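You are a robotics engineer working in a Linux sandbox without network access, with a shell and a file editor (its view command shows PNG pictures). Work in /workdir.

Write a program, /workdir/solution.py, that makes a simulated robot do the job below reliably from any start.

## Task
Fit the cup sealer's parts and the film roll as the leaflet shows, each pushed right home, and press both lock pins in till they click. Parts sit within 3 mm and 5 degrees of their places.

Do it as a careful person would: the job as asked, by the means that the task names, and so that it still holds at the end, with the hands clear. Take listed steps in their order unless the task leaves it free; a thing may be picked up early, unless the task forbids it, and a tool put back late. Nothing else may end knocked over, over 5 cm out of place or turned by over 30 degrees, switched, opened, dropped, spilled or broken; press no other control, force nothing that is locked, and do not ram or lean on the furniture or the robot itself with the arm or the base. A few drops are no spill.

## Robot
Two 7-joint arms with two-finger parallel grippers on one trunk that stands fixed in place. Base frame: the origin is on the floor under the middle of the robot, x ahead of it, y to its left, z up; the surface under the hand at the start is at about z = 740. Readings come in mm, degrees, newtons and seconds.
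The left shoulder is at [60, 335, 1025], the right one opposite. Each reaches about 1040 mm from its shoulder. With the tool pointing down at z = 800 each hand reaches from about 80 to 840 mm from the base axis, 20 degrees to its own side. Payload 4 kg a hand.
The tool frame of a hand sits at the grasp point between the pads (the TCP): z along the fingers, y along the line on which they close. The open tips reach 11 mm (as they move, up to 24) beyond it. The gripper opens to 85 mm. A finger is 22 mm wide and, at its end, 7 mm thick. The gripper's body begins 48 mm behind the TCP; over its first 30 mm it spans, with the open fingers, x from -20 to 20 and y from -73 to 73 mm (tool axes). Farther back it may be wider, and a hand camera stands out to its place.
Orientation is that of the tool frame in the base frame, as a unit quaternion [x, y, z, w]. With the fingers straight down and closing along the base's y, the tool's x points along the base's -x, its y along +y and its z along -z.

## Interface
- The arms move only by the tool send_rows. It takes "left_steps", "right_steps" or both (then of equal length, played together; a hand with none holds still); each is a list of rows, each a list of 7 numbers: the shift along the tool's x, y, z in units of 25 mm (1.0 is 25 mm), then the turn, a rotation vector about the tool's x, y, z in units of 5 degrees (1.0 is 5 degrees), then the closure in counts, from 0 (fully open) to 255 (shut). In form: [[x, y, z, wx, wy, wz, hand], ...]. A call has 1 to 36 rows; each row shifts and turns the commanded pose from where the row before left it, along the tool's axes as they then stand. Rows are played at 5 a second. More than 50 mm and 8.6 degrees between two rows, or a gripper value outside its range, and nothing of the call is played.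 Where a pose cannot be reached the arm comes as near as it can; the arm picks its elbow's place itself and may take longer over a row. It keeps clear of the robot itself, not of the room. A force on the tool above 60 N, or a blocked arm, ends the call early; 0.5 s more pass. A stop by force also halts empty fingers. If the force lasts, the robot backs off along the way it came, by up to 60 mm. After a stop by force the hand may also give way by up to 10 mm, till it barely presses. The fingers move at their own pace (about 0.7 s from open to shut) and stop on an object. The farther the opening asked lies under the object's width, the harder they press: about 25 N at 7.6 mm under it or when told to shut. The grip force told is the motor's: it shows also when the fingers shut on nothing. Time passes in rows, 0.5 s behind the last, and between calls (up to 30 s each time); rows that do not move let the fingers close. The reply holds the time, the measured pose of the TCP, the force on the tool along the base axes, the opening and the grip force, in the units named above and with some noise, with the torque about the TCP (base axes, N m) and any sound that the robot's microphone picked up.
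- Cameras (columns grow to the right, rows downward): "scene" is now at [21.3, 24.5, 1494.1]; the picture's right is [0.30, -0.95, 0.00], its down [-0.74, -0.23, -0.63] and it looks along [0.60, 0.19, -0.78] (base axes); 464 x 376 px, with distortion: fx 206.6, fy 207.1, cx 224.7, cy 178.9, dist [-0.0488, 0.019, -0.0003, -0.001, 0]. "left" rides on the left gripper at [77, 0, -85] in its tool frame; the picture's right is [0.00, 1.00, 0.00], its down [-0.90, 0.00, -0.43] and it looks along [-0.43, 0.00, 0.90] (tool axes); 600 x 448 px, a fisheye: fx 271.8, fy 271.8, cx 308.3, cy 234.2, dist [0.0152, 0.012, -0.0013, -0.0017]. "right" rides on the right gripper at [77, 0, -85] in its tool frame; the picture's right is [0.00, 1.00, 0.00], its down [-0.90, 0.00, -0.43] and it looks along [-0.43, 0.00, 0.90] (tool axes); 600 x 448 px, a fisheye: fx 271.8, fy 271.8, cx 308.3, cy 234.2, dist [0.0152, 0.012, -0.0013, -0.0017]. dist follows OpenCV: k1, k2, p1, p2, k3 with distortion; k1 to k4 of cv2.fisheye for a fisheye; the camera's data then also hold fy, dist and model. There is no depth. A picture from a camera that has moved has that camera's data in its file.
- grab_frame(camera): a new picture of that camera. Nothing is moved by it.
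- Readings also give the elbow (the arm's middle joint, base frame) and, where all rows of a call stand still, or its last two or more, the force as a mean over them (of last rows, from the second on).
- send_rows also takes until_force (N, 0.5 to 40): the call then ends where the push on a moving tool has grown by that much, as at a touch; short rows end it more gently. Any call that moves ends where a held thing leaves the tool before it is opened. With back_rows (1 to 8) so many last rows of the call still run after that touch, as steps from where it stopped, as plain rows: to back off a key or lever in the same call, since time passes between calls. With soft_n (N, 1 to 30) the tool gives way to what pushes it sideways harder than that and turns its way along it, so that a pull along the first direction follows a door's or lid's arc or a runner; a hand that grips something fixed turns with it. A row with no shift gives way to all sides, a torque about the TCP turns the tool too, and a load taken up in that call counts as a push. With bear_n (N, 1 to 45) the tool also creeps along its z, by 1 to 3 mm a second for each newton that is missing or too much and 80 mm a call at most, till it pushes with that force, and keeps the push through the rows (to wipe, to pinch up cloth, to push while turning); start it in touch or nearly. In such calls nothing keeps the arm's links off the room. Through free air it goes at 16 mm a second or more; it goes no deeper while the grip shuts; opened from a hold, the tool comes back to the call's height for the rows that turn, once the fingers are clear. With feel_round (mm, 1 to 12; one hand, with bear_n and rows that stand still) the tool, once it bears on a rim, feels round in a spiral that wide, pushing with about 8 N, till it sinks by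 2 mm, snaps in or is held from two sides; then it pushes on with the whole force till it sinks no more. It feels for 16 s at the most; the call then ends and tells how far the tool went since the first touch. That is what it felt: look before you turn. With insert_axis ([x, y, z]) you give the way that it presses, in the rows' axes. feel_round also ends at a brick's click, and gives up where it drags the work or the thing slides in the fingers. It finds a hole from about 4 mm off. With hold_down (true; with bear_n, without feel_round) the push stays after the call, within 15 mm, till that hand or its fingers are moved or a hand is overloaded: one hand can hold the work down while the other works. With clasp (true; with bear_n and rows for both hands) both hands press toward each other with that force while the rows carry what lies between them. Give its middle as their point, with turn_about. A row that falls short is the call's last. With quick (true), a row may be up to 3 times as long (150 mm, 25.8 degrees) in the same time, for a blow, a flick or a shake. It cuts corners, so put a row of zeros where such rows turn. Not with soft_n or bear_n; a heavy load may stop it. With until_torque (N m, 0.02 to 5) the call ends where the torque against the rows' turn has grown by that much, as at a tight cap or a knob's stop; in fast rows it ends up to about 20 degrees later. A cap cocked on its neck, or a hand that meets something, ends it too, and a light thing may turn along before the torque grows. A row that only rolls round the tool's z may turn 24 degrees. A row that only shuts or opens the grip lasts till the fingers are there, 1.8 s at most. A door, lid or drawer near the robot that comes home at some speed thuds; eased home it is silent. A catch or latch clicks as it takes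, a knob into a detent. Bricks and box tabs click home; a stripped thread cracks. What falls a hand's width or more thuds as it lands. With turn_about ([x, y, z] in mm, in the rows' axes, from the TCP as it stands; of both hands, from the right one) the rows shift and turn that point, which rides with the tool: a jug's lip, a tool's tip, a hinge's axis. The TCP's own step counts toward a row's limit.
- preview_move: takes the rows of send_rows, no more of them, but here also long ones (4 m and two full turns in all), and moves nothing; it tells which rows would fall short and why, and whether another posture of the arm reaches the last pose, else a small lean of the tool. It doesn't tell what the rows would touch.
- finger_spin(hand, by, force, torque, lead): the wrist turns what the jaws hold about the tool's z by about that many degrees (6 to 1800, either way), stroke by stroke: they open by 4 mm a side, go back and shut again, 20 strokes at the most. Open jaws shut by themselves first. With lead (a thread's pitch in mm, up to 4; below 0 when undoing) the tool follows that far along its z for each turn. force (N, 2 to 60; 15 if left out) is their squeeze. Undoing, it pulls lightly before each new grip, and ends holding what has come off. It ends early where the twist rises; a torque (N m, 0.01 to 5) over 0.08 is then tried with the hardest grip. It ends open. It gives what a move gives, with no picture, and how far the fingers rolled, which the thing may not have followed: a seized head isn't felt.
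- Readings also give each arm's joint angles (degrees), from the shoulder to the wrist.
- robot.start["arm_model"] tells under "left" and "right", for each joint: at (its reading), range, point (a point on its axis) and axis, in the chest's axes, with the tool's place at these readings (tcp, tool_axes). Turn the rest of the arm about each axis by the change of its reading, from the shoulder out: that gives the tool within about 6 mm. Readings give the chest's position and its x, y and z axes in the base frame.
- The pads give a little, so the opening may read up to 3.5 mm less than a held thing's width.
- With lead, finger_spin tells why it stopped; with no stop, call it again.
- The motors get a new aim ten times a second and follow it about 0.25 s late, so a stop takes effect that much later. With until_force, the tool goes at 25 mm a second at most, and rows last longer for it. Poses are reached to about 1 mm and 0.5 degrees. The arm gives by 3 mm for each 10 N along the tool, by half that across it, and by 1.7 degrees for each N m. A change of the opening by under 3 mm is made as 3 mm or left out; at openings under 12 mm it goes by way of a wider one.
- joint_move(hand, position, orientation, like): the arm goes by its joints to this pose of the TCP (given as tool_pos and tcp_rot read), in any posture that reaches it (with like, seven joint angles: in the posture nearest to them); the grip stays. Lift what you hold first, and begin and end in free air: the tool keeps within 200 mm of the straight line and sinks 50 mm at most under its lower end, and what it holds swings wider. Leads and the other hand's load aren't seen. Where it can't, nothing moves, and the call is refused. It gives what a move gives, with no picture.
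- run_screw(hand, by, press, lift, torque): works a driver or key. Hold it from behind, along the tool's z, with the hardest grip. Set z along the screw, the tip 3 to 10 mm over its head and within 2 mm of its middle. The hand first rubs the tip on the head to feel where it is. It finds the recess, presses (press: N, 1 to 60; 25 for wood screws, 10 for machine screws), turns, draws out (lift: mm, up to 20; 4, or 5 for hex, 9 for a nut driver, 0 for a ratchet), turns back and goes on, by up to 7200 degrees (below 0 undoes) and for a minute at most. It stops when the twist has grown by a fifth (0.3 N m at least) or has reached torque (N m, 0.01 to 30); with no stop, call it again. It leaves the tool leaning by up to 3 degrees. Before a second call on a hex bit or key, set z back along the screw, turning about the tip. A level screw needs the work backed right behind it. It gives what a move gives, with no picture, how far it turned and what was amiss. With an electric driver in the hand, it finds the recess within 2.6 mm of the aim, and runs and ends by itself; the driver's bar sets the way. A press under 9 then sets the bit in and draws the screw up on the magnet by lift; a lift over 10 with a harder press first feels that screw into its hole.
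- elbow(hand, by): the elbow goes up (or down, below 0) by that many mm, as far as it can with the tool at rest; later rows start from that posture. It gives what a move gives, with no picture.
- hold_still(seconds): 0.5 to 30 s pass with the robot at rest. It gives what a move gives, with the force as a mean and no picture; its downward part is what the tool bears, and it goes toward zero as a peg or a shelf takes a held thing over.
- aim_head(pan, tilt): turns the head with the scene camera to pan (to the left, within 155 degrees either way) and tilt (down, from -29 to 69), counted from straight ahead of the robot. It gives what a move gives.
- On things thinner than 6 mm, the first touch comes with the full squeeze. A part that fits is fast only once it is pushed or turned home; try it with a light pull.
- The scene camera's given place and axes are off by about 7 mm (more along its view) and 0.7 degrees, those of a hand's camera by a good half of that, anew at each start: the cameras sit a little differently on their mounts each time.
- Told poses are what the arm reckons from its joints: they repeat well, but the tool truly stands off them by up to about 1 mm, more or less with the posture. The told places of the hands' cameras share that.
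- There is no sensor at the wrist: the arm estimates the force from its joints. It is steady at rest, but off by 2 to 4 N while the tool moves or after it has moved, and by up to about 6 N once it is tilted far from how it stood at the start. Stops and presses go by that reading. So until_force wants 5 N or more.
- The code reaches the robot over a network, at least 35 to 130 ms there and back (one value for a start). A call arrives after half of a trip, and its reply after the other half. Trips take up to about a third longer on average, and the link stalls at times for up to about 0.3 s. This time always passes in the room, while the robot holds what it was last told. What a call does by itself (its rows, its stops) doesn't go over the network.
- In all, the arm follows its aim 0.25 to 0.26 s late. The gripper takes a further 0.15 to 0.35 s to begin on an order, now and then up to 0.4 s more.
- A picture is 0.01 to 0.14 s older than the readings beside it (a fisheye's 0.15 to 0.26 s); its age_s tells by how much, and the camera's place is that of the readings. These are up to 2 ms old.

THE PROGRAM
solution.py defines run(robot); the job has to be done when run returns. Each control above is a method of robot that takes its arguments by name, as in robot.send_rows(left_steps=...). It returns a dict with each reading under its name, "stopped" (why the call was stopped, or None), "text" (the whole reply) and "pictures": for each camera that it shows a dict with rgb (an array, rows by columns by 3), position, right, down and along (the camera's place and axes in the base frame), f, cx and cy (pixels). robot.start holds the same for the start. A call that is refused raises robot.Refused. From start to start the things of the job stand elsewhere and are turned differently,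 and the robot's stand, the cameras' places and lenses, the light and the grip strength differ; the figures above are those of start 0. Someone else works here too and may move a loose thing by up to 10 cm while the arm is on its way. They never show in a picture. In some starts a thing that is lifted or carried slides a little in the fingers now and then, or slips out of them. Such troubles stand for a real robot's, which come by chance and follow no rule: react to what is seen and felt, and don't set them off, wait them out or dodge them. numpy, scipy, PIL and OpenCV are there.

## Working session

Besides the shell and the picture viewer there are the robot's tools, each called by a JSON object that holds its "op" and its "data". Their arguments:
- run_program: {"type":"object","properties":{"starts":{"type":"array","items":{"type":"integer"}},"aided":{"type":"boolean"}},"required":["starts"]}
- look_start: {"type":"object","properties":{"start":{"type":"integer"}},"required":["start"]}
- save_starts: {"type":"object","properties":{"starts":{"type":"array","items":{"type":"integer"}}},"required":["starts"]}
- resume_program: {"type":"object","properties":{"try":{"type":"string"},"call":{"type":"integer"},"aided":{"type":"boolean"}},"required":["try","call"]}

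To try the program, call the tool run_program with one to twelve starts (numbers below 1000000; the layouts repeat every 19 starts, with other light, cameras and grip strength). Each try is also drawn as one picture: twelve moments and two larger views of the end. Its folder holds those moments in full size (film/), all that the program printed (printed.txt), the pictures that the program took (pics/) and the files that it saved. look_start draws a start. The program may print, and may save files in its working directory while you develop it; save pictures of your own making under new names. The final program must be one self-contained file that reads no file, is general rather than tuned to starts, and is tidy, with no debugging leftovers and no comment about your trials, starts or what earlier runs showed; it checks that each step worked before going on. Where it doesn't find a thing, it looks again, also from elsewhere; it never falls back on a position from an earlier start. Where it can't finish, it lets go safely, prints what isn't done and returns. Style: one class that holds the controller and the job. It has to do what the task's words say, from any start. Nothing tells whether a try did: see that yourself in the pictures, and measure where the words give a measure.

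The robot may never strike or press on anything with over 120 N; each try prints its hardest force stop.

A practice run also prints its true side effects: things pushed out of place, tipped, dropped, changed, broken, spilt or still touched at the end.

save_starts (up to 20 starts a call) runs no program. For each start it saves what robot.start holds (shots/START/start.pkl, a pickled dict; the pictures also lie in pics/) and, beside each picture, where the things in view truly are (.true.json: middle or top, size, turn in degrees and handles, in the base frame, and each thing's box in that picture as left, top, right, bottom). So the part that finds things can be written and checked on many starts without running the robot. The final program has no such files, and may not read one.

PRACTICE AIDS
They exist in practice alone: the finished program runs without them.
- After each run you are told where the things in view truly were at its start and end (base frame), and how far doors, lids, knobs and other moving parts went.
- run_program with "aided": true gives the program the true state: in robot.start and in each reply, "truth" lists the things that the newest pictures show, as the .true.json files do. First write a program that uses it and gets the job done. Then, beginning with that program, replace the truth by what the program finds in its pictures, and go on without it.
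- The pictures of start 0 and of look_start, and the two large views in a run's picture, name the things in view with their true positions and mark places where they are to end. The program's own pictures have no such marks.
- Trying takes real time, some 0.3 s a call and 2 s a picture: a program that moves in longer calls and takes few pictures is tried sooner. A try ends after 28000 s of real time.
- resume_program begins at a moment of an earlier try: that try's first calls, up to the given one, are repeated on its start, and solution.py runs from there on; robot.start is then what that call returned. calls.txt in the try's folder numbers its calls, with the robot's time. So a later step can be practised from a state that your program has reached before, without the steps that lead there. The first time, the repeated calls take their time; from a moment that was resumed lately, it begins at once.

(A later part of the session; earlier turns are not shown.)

View /tmp/a.png

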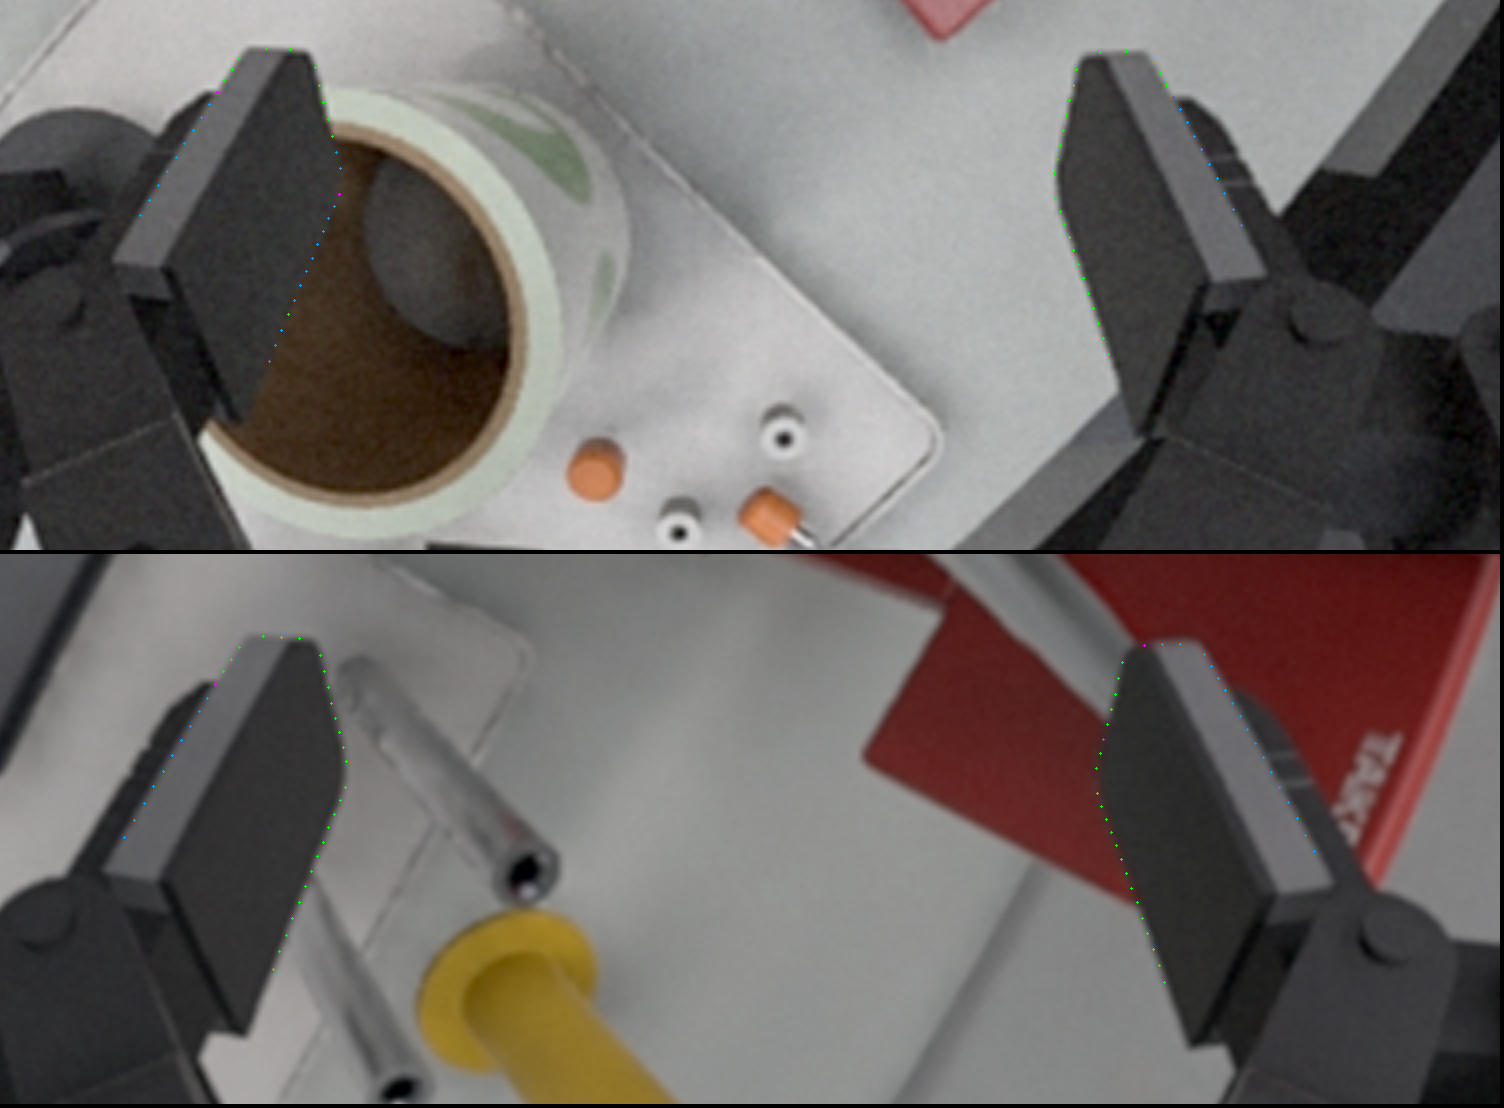

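```bash
cd /workdir; ls -la . dev; cat dev/p1_geom.py
```

```text
.:
total 52
drwxr-xr-x  7 agent agent  4096 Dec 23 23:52 .
drwxr-xr-x 22 root  root   4096 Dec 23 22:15 ..
drwxr-xr-x  2 agent agent  4096 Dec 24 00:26 dev
drwxr-xr-x  2 agent agent  4096 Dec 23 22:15 pics
drwxr-xr-x  6 agent agent  4096 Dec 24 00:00 runs
drwxr-xr-x 21 agent agent  4096 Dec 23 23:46 shots
-rw-r--r--  1 agent agent 16729 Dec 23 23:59 solution.py
drwxr-xr-x  3 agent agent  4096 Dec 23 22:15 start0

dev:
total 128
drwxr-xr-x 2 agent agent  4096 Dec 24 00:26 .
drwxr-xr-x 7 agent agent  4096 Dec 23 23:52 ..
-rw-r--r-- 1 agent agent   278 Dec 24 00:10 S1.pkl
-rw-r--r-- 1 agent agent  3112 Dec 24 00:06 ba.py
-rw-r--r-- 1 agent agent 14681 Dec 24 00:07 ba1.pkl
-rw-r--r-- 1 agent agent  4120 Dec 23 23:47 base.py
-rw-r--r-- 1 agent agent  4132 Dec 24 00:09 dv.py
-rw-r--r-- 1 agent agent  1184 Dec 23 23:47 e1.py
-rw-r--r-- 1 agent agent  1704 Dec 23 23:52 e2.py
-rw-r--r-- 1 agent agent  5356 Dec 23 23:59 e3.py
-rw-r--r-- 1 agent agent  2211 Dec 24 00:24 feas.py
-rw-r--r-- 1 agent agent  1657 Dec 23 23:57 kin0.py
-rw-r--r-- 1 agent agent  1717 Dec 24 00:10 m1.py
-rw-r--r-- 1 agent agent  2143 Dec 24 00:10 m2.py
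-rw-r--r-- 1 agent agent   844 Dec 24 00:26 m3.py
-rw-r--r-- 1 agent agent   739 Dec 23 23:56 mont.py
-rw-r--r-- 1 agent agent 12035 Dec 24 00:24 p1_geom.py
-rw-r--r-- 1 agent agent 11029 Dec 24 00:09 p2_vis.py
-rw-r--r-- 1 agent agent  4168 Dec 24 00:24 p3_models.py
-rw-r--r-- 1 agent agent  1661 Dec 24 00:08 rect.py
-rw-r--r-- 1 agent agent  1485 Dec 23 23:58 tri.py
"""Assembles the cup sealer as its leaflet shows: pan, ring, rollers, reel, spool and lock pins."""
from collections import namedtuple

import cv2
import numpy as np
from scipy import ndimage
from scipy.spatial.transform import Rotation

X, Y, Z = np.eye(3)
HANDS = ("left", "right")


# ---------------------------------------------------------------- poses (4 x 4, mm and degrees)

def unit(v):
    v = np.asarray(v, float)
    return v / np.maximum(np.linalg.norm(v, axis=-1, keepdims=True), 1e-12)


def pose(at=(0, 0, 0), axes=None):
    T = np.eye(4)
    T[:3, 3] = at
    if axes is not None:
        T[:3, :3] = axes
    return T


def shift(x=0.0, y=0.0, z=0.0):
    return pose((x, y, z))


def turn(axis, degrees):
    return pose(axes=Rotation.from_rotvec(np.radians(degrees) * np.asarray(axis, float)).as_matrix())


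def aimed(at, z, x):
    """The pose at a point with its z along z and its x as near to x as can be."""
    z = unit(z)
    x = unit(x - z * np.dot(x, z))
    return pose(at, np.column_stack([x, np.cross(z, x), z]))


def twist(v):
    """The pose of a shift v[:3] and a rotation vector v[3:]."""
    return pose(v[:3], Rotation.from_rotvec(v[3:6], degrees=True).as_matrix())


def untwist(T):
    return np.r_[T[:3, 3], Rotation.from_matrix(T[:3, :3]).as_rotvec(degrees=True)]


def inverse(T):
    return pose(-T[:3, 3] @ T[:3, :3], T[:3, :3].T)


def carry(T, points):
    return np.asarray(points, float) @ T[:3, :3].T + T[:3, 3]


def angle(a, b):
    return np.degrees(np.arccos(np.clip(np.dot(unit(a), unit(b)), -1, 1)))


def heading(degrees, rise=0.0):
    a, e = np.radians([degrees, rise])
    return np.array([np.cos(a) * np.cos(e), np.sin(a) * np.cos(e), np.sin(e)])


def line(A, B, step, turn_step=8.0):
    """Evenly spaced poses from A (left out) to B."""
    v = untwist(inverse(A) @ B)
    n = int(np.ceil(max(np.linalg.norm(v[:3]) / step, np.linalg.norm(v[3:]) / turn_step, 1)))
    return [A @ twist(v * i / n) for i in range(1, n + 1)]


# ---------------------------------------------------------------- solids

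# A box (axis None) or a tube along an axis. Its tint is the mix of colours by which its outline is sought,
# blunt the radius of a box's edges, and creases tells whether the rims of a tube's ends show against itself.
Solid = namedtuple("Solid", "middle half axis bore tint blunt creases")
RED, BLUE, YELLOW, ORANGE = (1, -0.5, -0.5), (-0.8, -0.2, 1), (0.5, 0.5, -1), (1, 0, -1)
DARK, PALE, ANY = (-0.33, -0.33, -0.33), (-0.6, 0.6, 0.6), (0, 0, 0)


def box(x, y, z, tint=None, blunt=0.0):
    ends = np.array([x, y, z], float)
    return Solid(ends.mean(1), np.abs(ends[:, 1] - ends[:, 0]) / 2, None, 0.0, tint, blunt, False)


def tube(radius, span, bore=0.0, tint=None, axis=2, at=(0, 0, 0), creases=False):
    middle, half = np.array(at, float), np.full(3, float(radius))
    middle[axis], half[axis] = np.mean(span), abs(span[1] - span[0]) / 2
    return Solid(middle, half, axis, bore, tint, 0.0, creases)


def depth_outside(solid, points):
    """Signed distance of points from a solid."""
    d = np.abs(points - solid.middle)
    if solid.axis is None:
        d = d - solid.half
    else:
        a, b, c = solid.axis, (solid.axis + 1) % 3, (solid.axis + 2) % 3
        r = np.hypot(d[:, b], d[:, c])
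        across = np.maximum(r - solid.half[b], solid.bore - r) if solid.bore else r - solid.half[b]
        d = np.column_stack([across, d[:, a] - solid.half[a]])
    return np.linalg.norm(np.maximum(d, 0), axis=1) + np.minimum(d.max(1), 0)


def clearance(balls, bodies, cap=40.0):
    """For sets of balls (n, m, 4), each set's least distance from the bodies [(solids, pose)], up to cap."""
    flat = balls.reshape(-1, 4)
    gap = np.full(len(flat), cap)
    reach = flat[:, 3:] + cap
    for solids, T in bodies:
        local = (flat[:, :3] - T[:3, 3]) @ T[:3, :3]
        low = np.min([s.middle - s.half for s in solids], 0)
        high = np.max([s.middle + s.half for s in solids], 0)
        near = np.flatnonzero((np.abs(local - (low + high) / 2) < (high - low) / 2 + reach).all(1))
        local, radius, least = local[near], flat[near, 3], gap[near]
        for solid in solids if len(near) else ():
            least = np.minimum(least, depth_outside(solid, local) - radius)
        gap[near] = least
    return gap.reshape(balls.shape[:2]).min(1)


def chain(a, b, radius, spacing=None):
    """A row of balls from a to b."""
    a, b = np.asarray(a, float), np.asarray(b, float)
    n = int(np.ceil(np.linalg.norm(b - a) / (spacing or 1.2 * radius))) + 1
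    return np.column_stack([np.linspace(a, b, n), np.full(n, radius)])


def balls_of(solids):
    """Balls that stand for the outlines of solids."""
    out = []
    for s in solids:
        if s.axis is None:
            for a in range(3):
                for i, j in ((1, 1), (1, -1), (-1, 1), (-1, -1)):
                    corner = np.roll([1, i, j], a) * s.half
                    out.append(chain(s.middle + corner, s.middle + corner * np.roll([-1, 1, 1], a), 0.5, 20))
        elif s.half[:2].min() < 25 and s.half[2] > s.half[0]:
            end = Z * (s.half[2] - s.half[0] * 0.7)
            out.append(chain(s.middle - end, s.middle + end, s.half[0]))
        else:
            around = np.linspace(0, 360, int(s.half[0] / 3) + 6, endpoint=False)
            for spoke in (heading(a) * s.half[0] for a in around):
                out.append(chain(s.middle + spoke - Z * s.half[2], s.middle + spoke + Z * s.half[2], 0.5, 25))
    return np.vstack(out)


def carry_balls(T, balls):
    """Balls (m, 4) at each of the poses T (n, 4, 4)."""
    at = balls[:, :3] @ T[:, :3, :3].transpose(0, 2, 1) + T[:, None, :3, 3]
    return np.concatenate([at, np.broadcast_to(balls[:, 3:], at.shape[:2] + (1,))], 2)


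# ---------------------------------------------------------------- the hand

CAMERA_MOUNT = aimed((77, 0, -85), (-0.4305, 0, 0.9026), Y)


def finger_tip(opening):
    """How far the tips reach beyond the TCP."""
    return np.sqrt(57.5 ** 2 - (opening / 2 - 5.7) ** 2) - 33.0


def finger_balls(opening):
    """Both fingers with their links, in the tool frame."""
    w, tip = opening / 2, finger_tip(opening)
    swing = 0.8 * (1 - opening / 85.4)
    knuckle = (30.6 + 32.1 * np.cos(swing - 0.19), -83.5 + 32.1 * np.sin(swing - 0.19))
    half = [chain((x, w + 3.3, tip - 3.3), (x, w + 3.3, tip - 36), 3.4, 7) for x in (-7.8, 0, 7.8)]
    for side in (-1, 1):
        half += [chain((side * 4, w + 9, tip - 12), (side * 4, w + 9, tip - 38), 4.6, 9),
                 chain((side * 7, w + 9, tip - 44), (side * 7, w + 17, tip - 47), 6.5, 9),
                 chain((side * 12.5, w + 4, tip - 47), (side * 12.5, 13.2, -77.5), 7, 12),
                 chain((side * 10, w + 25.5, tip - 52), (side * 10, *knuckle), 7.5, 12)]
    half = np.vstack(half + [chain((0, *knuckle), (0, 36, -85), 10, 14)])
    return np.vstack([half, half * (1, -1, 1, 1)])


PALM_BALLS = np.vstack([chain((0, -12, -66), (0, 12, -66), 17, 12), chain((0, -20, -85), (0, 20, -85), 22, 20)])
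WRIST_BALLS = np.vstack([chain((0, 0, -122), (0, 0, -160), 41, 20), chain((45, 0, -118), (82, 0, -99), 19),
                         chain((58, -32, -156), (58, 32, -156), 20)]
                        + [chain((-41, y, -93), (-41, y, -110), 14) for y in (-10, 10)])


def hand_balls(opening):
    return np.vstack([finger_balls(opening), PALM_BALLS, WRIST_BALLS])


# ---------------------------------------------------------------- the arms

Arm = namedtuple("Arm", "points axes tool limits")  # joints' points and axes and the tool, all at zero readings


def joint_frames(arm, q):
    """For postures q (n, 7): the joints' points and axes (n, 7, 3) and the tool's poses."""
    q = np.radians(np.atleast_2d(q))
    R, t = np.broadcast_to(np.eye(3), (len(q), 3, 3)), np.zeros((len(q), 3))
    points, axes = [], []
    for i, (point, axis) in enumerate(zip(arm.points, arm.axes)):
        points.append(R @ point + t)
        axes.append(R @ axis)
        K = np.cross(np.eye(3), axis)
        R = R @ (np.eye(3) + np.sin(q[:, i, None, None]) * K + (1 - np.cos(q[:, i, None, None])) * (K @ K))
        t = points[-1] - R @ point
    T = np.zeros((len(q), 4, 4))
    T[:, :3, :3], T[:, :3, 3], T[:, 3, 3] = R, t, 1
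    return np.stack(points, 1), np.stack(axes, 1), T @ arm.tool


def arm_from(model, chest):
    read = Arm(carry(chest, model["point"]), unit(model["axis"]) @ chest[:3, :3].T,
               chest @ pose(model["tcp"], Rotation.from_matrix(np.transpose(model["tool_axes"])).as_matrix()),
               np.array(model["range"], float))
    points, axes, tool = joint_frames(read, -np.array(model["at"]))
    return Arm(points[0], axes[0], tool[0], read.limits)


def follow(arm, q, goals, rounds=2):
    """Brings postures to poses by the least joint motion, as the robot does; also gives what is left over."""
    for i in range(rounds + 1):
        points, axes, T = joint_frames(arm, q)
        swing = np.cross(T[:, :3, :3], goals[..., :3, :3], axis=-2).sum(-1) / 2
        miss = np.concatenate([goals[..., :3, 3] - T[:, :3, 3], 300 * swing], 1)
        if i == rounds:
            return q, np.linalg.norm(miss, axis=1)
        J = np.concatenate([np.cross(axes, T[:, None, :3, 3] - points), 300 * axes], 2)
        step = J @ np.linalg.solve(J.transpose(0, 2, 1) @ J + 40 * np.eye(6), miss[..., None])
        q = q + np.degrees(step[..., 0])


def postures(arm, goals, swivels=np.arange(-105, 106, 15)):
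    """Many postures for each of the poses: the index of each one's pose, and its joint angles."""
    def about(axis, t):
        return Rotation.from_rotvec(t[:, None] * axis).as_matrix()

    upper, fore = (np.linalg.norm(arm.points[i + 2] - arm.points[i]) for i in (1, 3))
    index = np.repeat(np.arange(len(goals)), len(swivels))
    G, swivel = np.asarray(goals)[index], np.radians(np.tile(swivels, len(goals)))[:, None]
    wrist = G[:, :3, 3] - G[:, :3, 2] * np.linalg.norm(arm.tool[:3, 3] - arm.points[5]) - arm.points[1]
    span = np.clip(np.linalg.norm(wrist, axis=1, keepdims=True), upper - fore + 1, upper + fore - 1)
    n = unit(wrist)
    up = unit(Z - n * n[:, 2:])
    along = (span ** 2 + upper ** 2 - fore ** 2) / (2 * span)
    elbow = n * along + np.sqrt(upper ** 2 - along ** 2) * (np.cos(swivel) * up + np.sin(swivel) * np.cross(n, up))
    t = [np.arctan2(elbow[:, 1], elbow[:, 0]), np.arccos(elbow[:, 2] / upper)]
    R = about(Z, t[0]) @ about(Y, t[1])
    f = np.einsum("nij,ni->nj", R, unit(n * span - elbow))
    t += [np.arctan2(f[:, 1], f[:, 0]), np.arccos(np.clip(f[:, 2], -1, 1))]
    M = (R @ about(Z, t[2]) @ about(Y, t[3])).transpose(0, 2, 1) @ G[:, :3, :3] @ arm.tool[:3, :3].T
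    t += [np.arctan2(M[:, 1, 2], M[:, 0, 2]), np.arccos(np.clip(M[:, 2, 2], -1, 1)), np.arctan2(M[:, 2, 1], -M[:, 2, 0])]
    q = np.degrees(np.column_stack(t)) * np.sign(arm.axes @ (Y + Z))
    q, left_over = follow(arm, q, G, 4)
    q, index = q[left_over < 1], index[left_over < 1]
    for first in (0, 4):
        twin = q.copy()
        twin[:, first:first + 3] = q[:, first:first + 3] * (1, -1, 1) + (180, 0, 180)
        q, index = np.vstack([q, twin]), np.r_[index, index]
    q = (q + 180) % 360 - 180
    keep = (slack(arm, q) > 0) & (np.abs(q[:, 0]) < 125)
    return index[keep], q[keep]


JOINT_RESERVE = np.array([25, 15, 25, 4, 25, 6, 25])


def slack(arm, q):
    """Degrees that postures have left before a joint comes too near its limit."""
    return (np.minimum(q - arm.limits[:, 0], arm.limits[:, 1] - q) - JOINT_RESERVE).min(-1)


def link_balls(points):
    """The upper arm, forearm and wrist of postures, from their joints' points."""
    out = []
    for a, b, shares, radius in ((1, 3, np.linspace(0.3, 1, 8), 54), (3, 5, np.linspace(0.14, 1, 8), 49),
                                 (5, 6, np.linspace(0.25, 0.9, 4), 45)):
        at = points[:, a, None] + shares[:, None] * (points[:, b] - points[:, a])[:, None]
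        out.append(np.concatenate([at, np.full(at.shape[:2] + (1,), radius)], 2))
    return np.concatenate(out, 1)
```

```bash
cd /workdir; cat dev/p2_vis.py dev/p3_models.py
```

```text
# ---------------------------------------------------------------- cameras and outline fitting

# A picture with the camera's told pose and its lens; balls stand for the parts of the robot that may block it.
View = namedtuple("View", "camera rgb pose focal middle dist fisheye balls")


def view_of(camera, picture, balls):
    axes = Rotation.from_matrix(np.column_stack([picture[k] for k in ("right", "down", "along")])).as_matrix()
    rgb = np.asarray(picture["rgb"], np.float32)
    grey = rgb.mean(2)
    neutral = rgb[(grey > np.percentile(grey, 40)) & (np.ptp(rgb, axis=2) < 0.35 * grey + 1)]
    cast = np.median(neutral / (neutral.mean(1, keepdims=True) + 1e-3), 0) if len(neutral) > 100 else 1
    return View(camera, (rgb / cast).astype(np.float32), pose(picture["position"], axes),
                np.array([picture["f"], picture.get("fy", picture["f"])]), np.array([picture["cx"], picture["cy"]]),
                np.array(picture["dist"], float), picture["model"] == "fisheye", balls)


def bend(view, t):
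    """The lens's radial stretch at an angle (fisheye) or a tangent t from its axis."""
    k = view.dist if view.fisheye else (view.dist[0], view.dist[1], view.dist[4], 0)
    t = t * t
    return 1 + t * (k[0] + t * (k[1] + t * (k[2] + t * k[3])))


def project(view, points):
    """Pixels of points in the camera's frame."""
    r = np.hypot(points[..., 0], points[..., 1]) + 1e-9
    t = np.minimum(np.arctan2(r, points[..., 2]), 1.4)
    t = t if view.fisheye else np.tan(t)
    return points[..., :2] * (t * bend(view, t) / r)[..., None] * view.focal + view.middle


def rays(view, pixels):
    """Directions of pixels in the camera's frame."""
    flat = (np.asarray(pixels, float) - view.middle) / view.focal
    t = r = np.linalg.norm(flat, axis=-1, keepdims=True) + 1e-9
    for _ in range(8):
        t = r / bend(view, t)
    t = t if view.fisheye else np.arctan(t)
    return np.concatenate([flat / r * np.sin(t), np.cos(t)], -1)


def in_picture(view, pixels, border=4):
    size = np.array(view.rgb.shape[1::-1])
    inside = ((pixels > border) & (pixels < size - 1 - border)).all(-1)
    if view.fisheye:
        inside &= np.linalg.norm((pixels - view.middle) / view.focal, axis=-1) < 1.08 - border / view.focal[0]
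    return inside


def sample(image, pixels):
    flat = pixels.reshape(-1, pixels.shape[-2], 2).astype(np.float32)
    got = cv2.remap(image, flat, None, cv2.INTER_LINEAR, borderMode=cv2.BORDER_REPLICATE)
    return got.reshape(pixels.shape[:-1] + image.shape[2:])


def blocked(solids, eye, points):
    """Which points the solids hide from the eye."""
    way = points - eye
    way = np.where(np.abs(way) < 1e-9, 1e-9, way)
    hit = np.zeros(len(points), bool)
    for s in solids:
        start = eye - s.middle
        t0, t1 = (-s.half - start) / way, (s.half - start) / way
        enter, leave = np.maximum(np.minimum(t0, t1).max(1), 0), np.minimum(np.maximum(t0, t1).min(1), 1)
        i = np.flatnonzero(enter < leave)
        if s.axis is None or not len(i):
            hit[i] = True
            continue
        flat = [(s.axis + 1) % 3, (s.axis + 2) % 3]
        o, d = start[flat], way[i][:, flat]
        dd = (d * d).sum(1)
        nearest = -(d @ o) / dd
        off = o @ o - nearest ** 2 * dd
        outer, inner = (np.sqrt(np.maximum(r * r - off, 0) / dd) for r in (s.half[flat[0]], s.bore))
        enter, leave = np.maximum(enter[i], nearest - outer), np.minimum(leave[i], nearest + outer)
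        hit[i] |= (enter < leave) & ((enter < nearest - inner) | (leave > nearest + inner))
    return hit


def behind_balls(balls, eye, points):
    way = points - eye
    length = np.linalg.norm(way, axis=1, keepdims=True)
    to = balls[:, :3] - eye
    along = np.clip(way / length @ to.T, 0, length)
    return ((to * to).sum(1) - 2 * along * (way / length @ to.T) + along ** 2 < balls[:, 3] ** 2).any(1)


def solid_outline(s, eye, spacing):
    """Stretches of a solid's outline as the eye sees it: points, tangents, outward ways, and if it is a crease."""
    def spread(half):
        n = int(2 * half / spacing)
        return ((np.arange(n) + 0.5) / max(n, 1) * 2 - 1)[:, None] * half

    axes, to_eye = np.eye(3), eye - s.middle
    if s.axis is None:
        facing = np.sign(to_eye) * (np.abs(to_eye) > s.half - s.blunt)
        for a, i, j in ((a, i, j) for a in range(3) for i in (-1, 1) for j in (-1, 1)):
            b, c = (a + 1) % 3, (a + 2) % 3
            if (facing[b] == i) != (facing[c] == j):
                corner = (axes[b] * i + axes[c] * j) * (s.half - s.blunt)
                out = unit(np.cross(axes[a], to_eye - corner))
                out = out * np.sign(out @ (axes[b] * i + axes[c] * j))
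                yield corner + out * s.blunt + spread(s.half[a] - s.blunt - 1) * axes[a], axes[a], out, False
        return
    axis, radius = axes[s.axis], s.half[(s.axis + 1) % 3]
    across = to_eye - axis * to_eye[s.axis] + 1e-6 * axes[(s.axis + 1) % 3]
    u, v = unit(across), np.cross(axis, unit(across))
    for r, side in ((radius, 1), (s.bore, -1))[:1 + (s.bore > 0)]:
        around = spread(np.pi * r) / r
        spoke = np.cos(around) * u + np.sin(around) * v
        for end in (-1, 1):
            at = spoke * r + axis * end * s.half[s.axis]
            wall, cap = side * ((to_eye - at) * spoke).sum(1) > 0, end * to_eye[s.axis] > s.half[s.axis]
            out = unit(np.cross(np.cross(axis, spoke), to_eye - at))
            out = out * np.sign((out * (side * spoke + end * axis)).sum(1, keepdims=True))
            for keep, crease in ((wall != cap, side < 0), (wall & cap & s.creases, True)):
                if s.creases or not crease or s.tint == PALE:
                    yield at[keep], np.cross(axis, spoke[keep]), out[keep], crease and s.tint != PALE
    share = radius / np.linalg.norm(across)
    for side in (-1, 1) if share < 1 else ():
        out = share * u + side * np.sqrt(1 - share ** 2) * v
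        yield out * radius + spread(s.half[s.axis]) * axis, axis, out, False


def outline(view, eye_pose, solids, T, others=(), spacing=5.0):
    """The visible outline of a body at the pose T, about every so many pixels.

    Gives the points in the body's frame, their pixels, their outward ways in the picture, tints and solids."""
    into_eye = inverse(eye_pose) @ T
    eye = inverse(into_eye)[:3, 3]
    parts = []
    for i, s in enumerate(solids):
        step = max(spacing * np.linalg.norm(eye - s.middle) / view.focal[0], 1.0)
        for at, tangent, out, crease in solid_outline(s, eye, step) if s.tint else ():
            parts.append(np.hstack([np.broadcast_to(c, (len(at), np.shape(c)[-1]))
                                    for c in (at + s.middle, tangent, out, ANY if crease else s.tint, [i])]))
    rows = np.vstack(parts + [np.zeros((0, 13))])
    rows = rows[in_picture(view, project(view, carry(into_eye, rows[:, :3])))]
    rows = rows[~blocked(solids, eye, rows[:, :3] + 0.6 * rows[:, 6:9] + 0.6 * unit(eye - rows[:, :3]))]
    for other, place in others:
        local = inverse(place) @ T
        near = rows[:, :3] + 4 * unit(eye - rows[:, :3])
        rows = rows[~blocked(other, carry(local, eye), carry(local, near))]
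    rows = rows[~behind_balls(view.balls, view.pose[:3, 3], carry(view.pose @ into_eye, rows[:, :3]))]
    pixels, along, out = (project(view, carry(into_eye, rows[:, :3] + 0.2 * d)) for d in (0, rows[:, 3:6], rows[:, 6:9]))
    normal = unit((along - pixels)[:, ::-1] * (1, -1))
    normal *= np.sign((normal * (out - pixels)).sum(1, keepdims=True))
    return rows[:, :3], pixels, normal, rows[:, 9:12], rows[:, 12].astype(int)


def edge_offsets(view, pixels, normal, tint, reach):
    """How far along its normal the edge of each outline point lies in the picture, and how clear it is."""
    if not len(pixels):
        return np.zeros(0), np.zeros(0)
    steps = np.arange(-np.ceil(reach) - 2, np.ceil(reach) + 2.1, 0.5)
    spots = pixels[:, None] + steps[:, None] * normal[:, None]
    profile = np.mean([sample(view.rgb, spots + side * normal[:, None, ::-1] * (1, -1)) for side in (-1.5, 0, 1.5)], 0)
    slope = -2 * ndimage.gaussian_filter1d(profile, 1.6, axis=1, order=1, mode="nearest")
    score = np.where(tint.any(1)[:, None], (slope * tint[:, None]).sum(2), np.linalg.norm(slope, axis=2) * 0.6)
    light = ndimage.uniform_filter1d(profile.mean(2), 9, axis=1, mode="nearest") + 25
    before, at, after = score[:, :-2], score[:, 1:-1], score[:, 2:]
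    clear = at / light[:, 1:-1]
    peaks = (at >= before) & (at > after) & (np.abs(steps[1:-1]) <= reach)
    worth = np.where(peaks, np.sqrt(np.maximum(clear, 0)) * np.exp(-0.7 * (steps[1:-1] / reach) ** 2), 0)
    row, best = np.arange(len(pixels)), worth.argmax(1)
    before, at, after = before[row, best], at[row, best], after[row, best]
    offset = steps[1:-1][best] + 0.25 * (before - after) / np.minimum(before - 2 * at + after, -1e-6)
    return offset, np.where(worth[row, best] > 0, np.clip((clear[row, best] - 0.012) / 0.025, 0, 1), 0)


# One body in one picture: place(x) gives the poses of the camera and of the body for the unknowns x.
Sight = namedtuple("Sight", "view solids place others")
Fit = namedtuple("Fit", "x spread shares counts")


def fit_outlines(sights, sigma, reaches=(10, 6, 3, 2), start=None):
    """Finds the unknowns, expected within sigma of zero, that lay the outlines on the pictures' edges.

    Also gives their covariance, and for each sight the share and the number of outline points that lie well."""
    sigma = np.asarray(sigma, float)
    x = np.zeros(len(sigma)) if start is None else np.array(start, float)
    for reach in reaches:
        found = []
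        for s in sights:
            points, pixels, normal, tint, _ = outline(s.view, s.place(x)[0], s.solids, s.place(x)[1], s.others)
            offset, clear = edge_offsets(s.view, pixels, normal, tint, reach)
            found.append((points, pixels + offset[:, None] * normal, normal, clear))

        def misses(v):
            return np.concatenate([((project(s.view, carry(inverse(eye) @ T, points)) - goal) * normal).sum(1)
                                   for s, (points, goal, normal, _) in zip(sights, found) for eye, T in [s.place(v)]])

        miss, clear = misses(x), np.concatenate([f[3] for f in found])
        J = np.column_stack([(misses(x + d) - miss) / 0.01 for d in 0.01 * np.eye(len(x))])
        step = np.zeros(len(x))
        for scale in np.geomspace(reach / 2, max(reach / 8, 0.4), 8):
            weight = clear / (1 + ((miss + J @ step) / scale) ** 2) ** 2 / max(scale, 1.0) ** 2
            normal_matrix = J.T @ (J * weight[:, None]) + np.diag(sigma ** -2)
            step = -np.linalg.solve(normal_matrix, J.T @ (weight * miss) + x / sigma ** 2)
        x = x + step
    good = np.split((np.abs(miss + J @ step) < 1.0) & (clear > 0.3), np.cumsum([len(f[0]) for f in found])[:-1])
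    return Fit(x, np.linalg.inv(normal_matrix), np.array([g.mean() if len(g) else 0 for g in good]),
               np.array([g.sum() for g in good]))


# ---------------------------------------------------------------- the sealer and its parts

# The sealer's frame: on the table under its middle, x to the right as seen from its front, y to its back.
SPINDLE_X, SPINDLE_Z, SPINDLE_TIP, COLLAR_Y, PIN_Y = 118.15, 240.2, -58.0, 120.0, -40.0
AXLE_X, AXLE_Z, AXLE_TIP, PLATE_Y = 82.15, 156.4, -20.0, 126.0
HOLDER_Y, HOLDER_Z, BASE_Z, STOP_Y = -72.3, 138.3, 21.0, -14.7
SEALER = [
    box((-108.9, 108.9), (-138.9, 138.9), (4.4, 21.7), RED, 2), box((-110, 110), (-140, 140), (0, 4)),
    box((-149.5, 149.5), (PLATE_Y, 139), (141.9, 280.3), RED, 2), box((-99.9, 99.9), (PLATE_Y, 139), (21, 142), RED, 2),
    box((-51.8, 51.8), (5.2, 123.5), (186.9, 300), RED, 3), box((-43.8, 43.8), (4.9, 5.1), (194.4, 291.4), PALE),
    tube(65.9, (128, HOLDER_Z), 49.5, PALE, at=(0, HOLDER_Y, 0)), box((-66, 66), (-21, PLATE_Y), (128, HOLDER_Z)),
    box((-65, 65), (-2, PLATE_Y), (21, 128)), tube(46, (174, 187), at=(0, 64, 0)),
    tube(13, (-8, 5), axis=1, at=(-10, 0, 240)), box((-14, 14), (65, 108), (300, 315)),
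    box((-7, 7), (35, 75), (315, 355)), box((-13, 13), (-8, 48), (335, 398)),
    box((-57, 57), (STOP_Y, -9.7), (21.7, 25), PALE, 1),
] + [solid for side in (-1, 1) for solid in (
    tube(7.9, (SPINDLE_TIP + 3, COLLAR_Y), 0, ANY, 1, (side * SPINDLE_X, 0, SPINDLE_Z)),
    tube(17.6, (COLLAR_Y, PLATE_Y), 0, (-1, 0.5, 0.2), 1, (side * SPINDLE_X, 0, SPINDLE_Z)),
    tube(3.9, (AXLE_TIP + 1.5, PLATE_Y), 0, ANY, 1, (side * AXLE_X, 0, AXLE_Z)),
    box((side * 57.3, side * 61.9), (-132, -2), (21.7, 25), PALE, 1), box((side * 50, side * 66), (-58, -21), (128, HOLDER_Z)))]

# A part's frame: under its middle as it stands upright; the pan's handle is at -y, the inner disc has ribs along x.
PARTS = {
    "pan": [box((-56.5, 56.5), (-38, 74), (0, 17), DARK, 2), box((-19.8, 19.8), (-73.7, -38), (5.5, 17), DARK, 1)],
    "ring": [tube(48.5, (0, 10), 45), tube(58.1, (10, 14), 46, ANY, creases=True), tube(50, (14, 22), 45, ANY, creases=True)],
    "roller": [tube(8.85, (0, 135), 4.8, ANY, creases=True)],
    "inner disc": [tube(57.6, (0, 5), 8.4, DARK), tube(14, (74.8, 75), 8.4, ANY, creases=True), tube(14, (5, 75), 8.4),
                   tube(36.5, (5, 63), 14), tube(29, (63, 74), 14)],
    "roll": [tube(47.9, (0, 130), 41, ANY), tube(40.8, (129.8, 130.1), 37.8, ANY, creases=True), tube(41, (0, 129.8), 37.8)],
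    "outer disc": [tube(57.9, (26, 31), 8.4, BLUE), tube(13, (31, 43), 8.4, BLUE, creases=True), tube(36.5, (0, 26), 8.4)],
    "spool": [tube(39.7, (0, 4.6), 8.4, YELLOW), tube(21.9, (4.6, 137), 8.4, YELLOW),
              tube(13, (137, 153), 8.4, YELLOW, creases=True)],
    "pin": [tube(2.4, (0, 19), 0, ANY), tube(4.2, (19, 30), 0, ANY), tube(8, (30, 45), 0, ORANGE)],
}


def on_shaft(x, y, z):
    return pose((x, y, z)) @ turn(X, 90)


# The leaflet's steps: the part, its place in the sealer's frame, the way it comes from and how far it slides.
Step = namedtuple("Step", "name kind home way_out travel")
STEPS = [
    Step("drip pan", "pan", shift(0, STOP_Y - 74.3, BASE_Z), -Y, 70),
    Step("cup ring", "ring", shift(0, HOLDER_Y, HOLDER_Z - 10), Z, 10),
    Step("left guide roller", "roller", on_shaft(-AXLE_X, PLATE_Y, AXLE_Z), -Y, PLATE_Y - AXLE_TIP),
    Step("right guide roller", "roller", on_shaft(AXLE_X, PLATE_Y, AXLE_Z), -Y, PLATE_Y - AXLE_TIP),
    Step("inner reel disc", "inner disc", on_shaft(-SPINDLE_X, COLLAR_Y, SPINDLE_Z), -Y, COLLAR_Y - SPINDLE_TIP),
    Step("film roll", "roll", on_shaft(-SPINDLE_X, COLLAR_Y - 5, SPINDLE_Z), -Y, COLLAR_Y - 5 - SPINDLE_TIP),
    Step("outer reel disc", "outer disc", on_shaft(-SPINDLE_X, COLLAR_Y - 109, SPINDLE_Z), -Y, COLLAR_Y - 109 - SPINDLE_TIP),
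    Step("take-up spool", "spool", on_shaft(SPINDLE_X, COLLAR_Y, SPINDLE_Z), -Y, COLLAR_Y - SPINDLE_TIP),
    Step("left lock pin", "pin", shift(-SPINDLE_X, PIN_Y, SPINDLE_Z + 8 - 19), Z, 19),
    Step("right lock pin", "pin", shift(SPINDLE_X, PIN_Y, SPINDLE_Z + 8 - 19), Z, 19),
]

# The leaflet's frame: the middle of its foot, y along the foot, z up along its face.
LEAFLET = [box((0, 2), (-212, 212), (0, 305), ANY), box((2, 25), (-212, 212), (0, 305))]
LEAFLET_LEAN = 27.0
```

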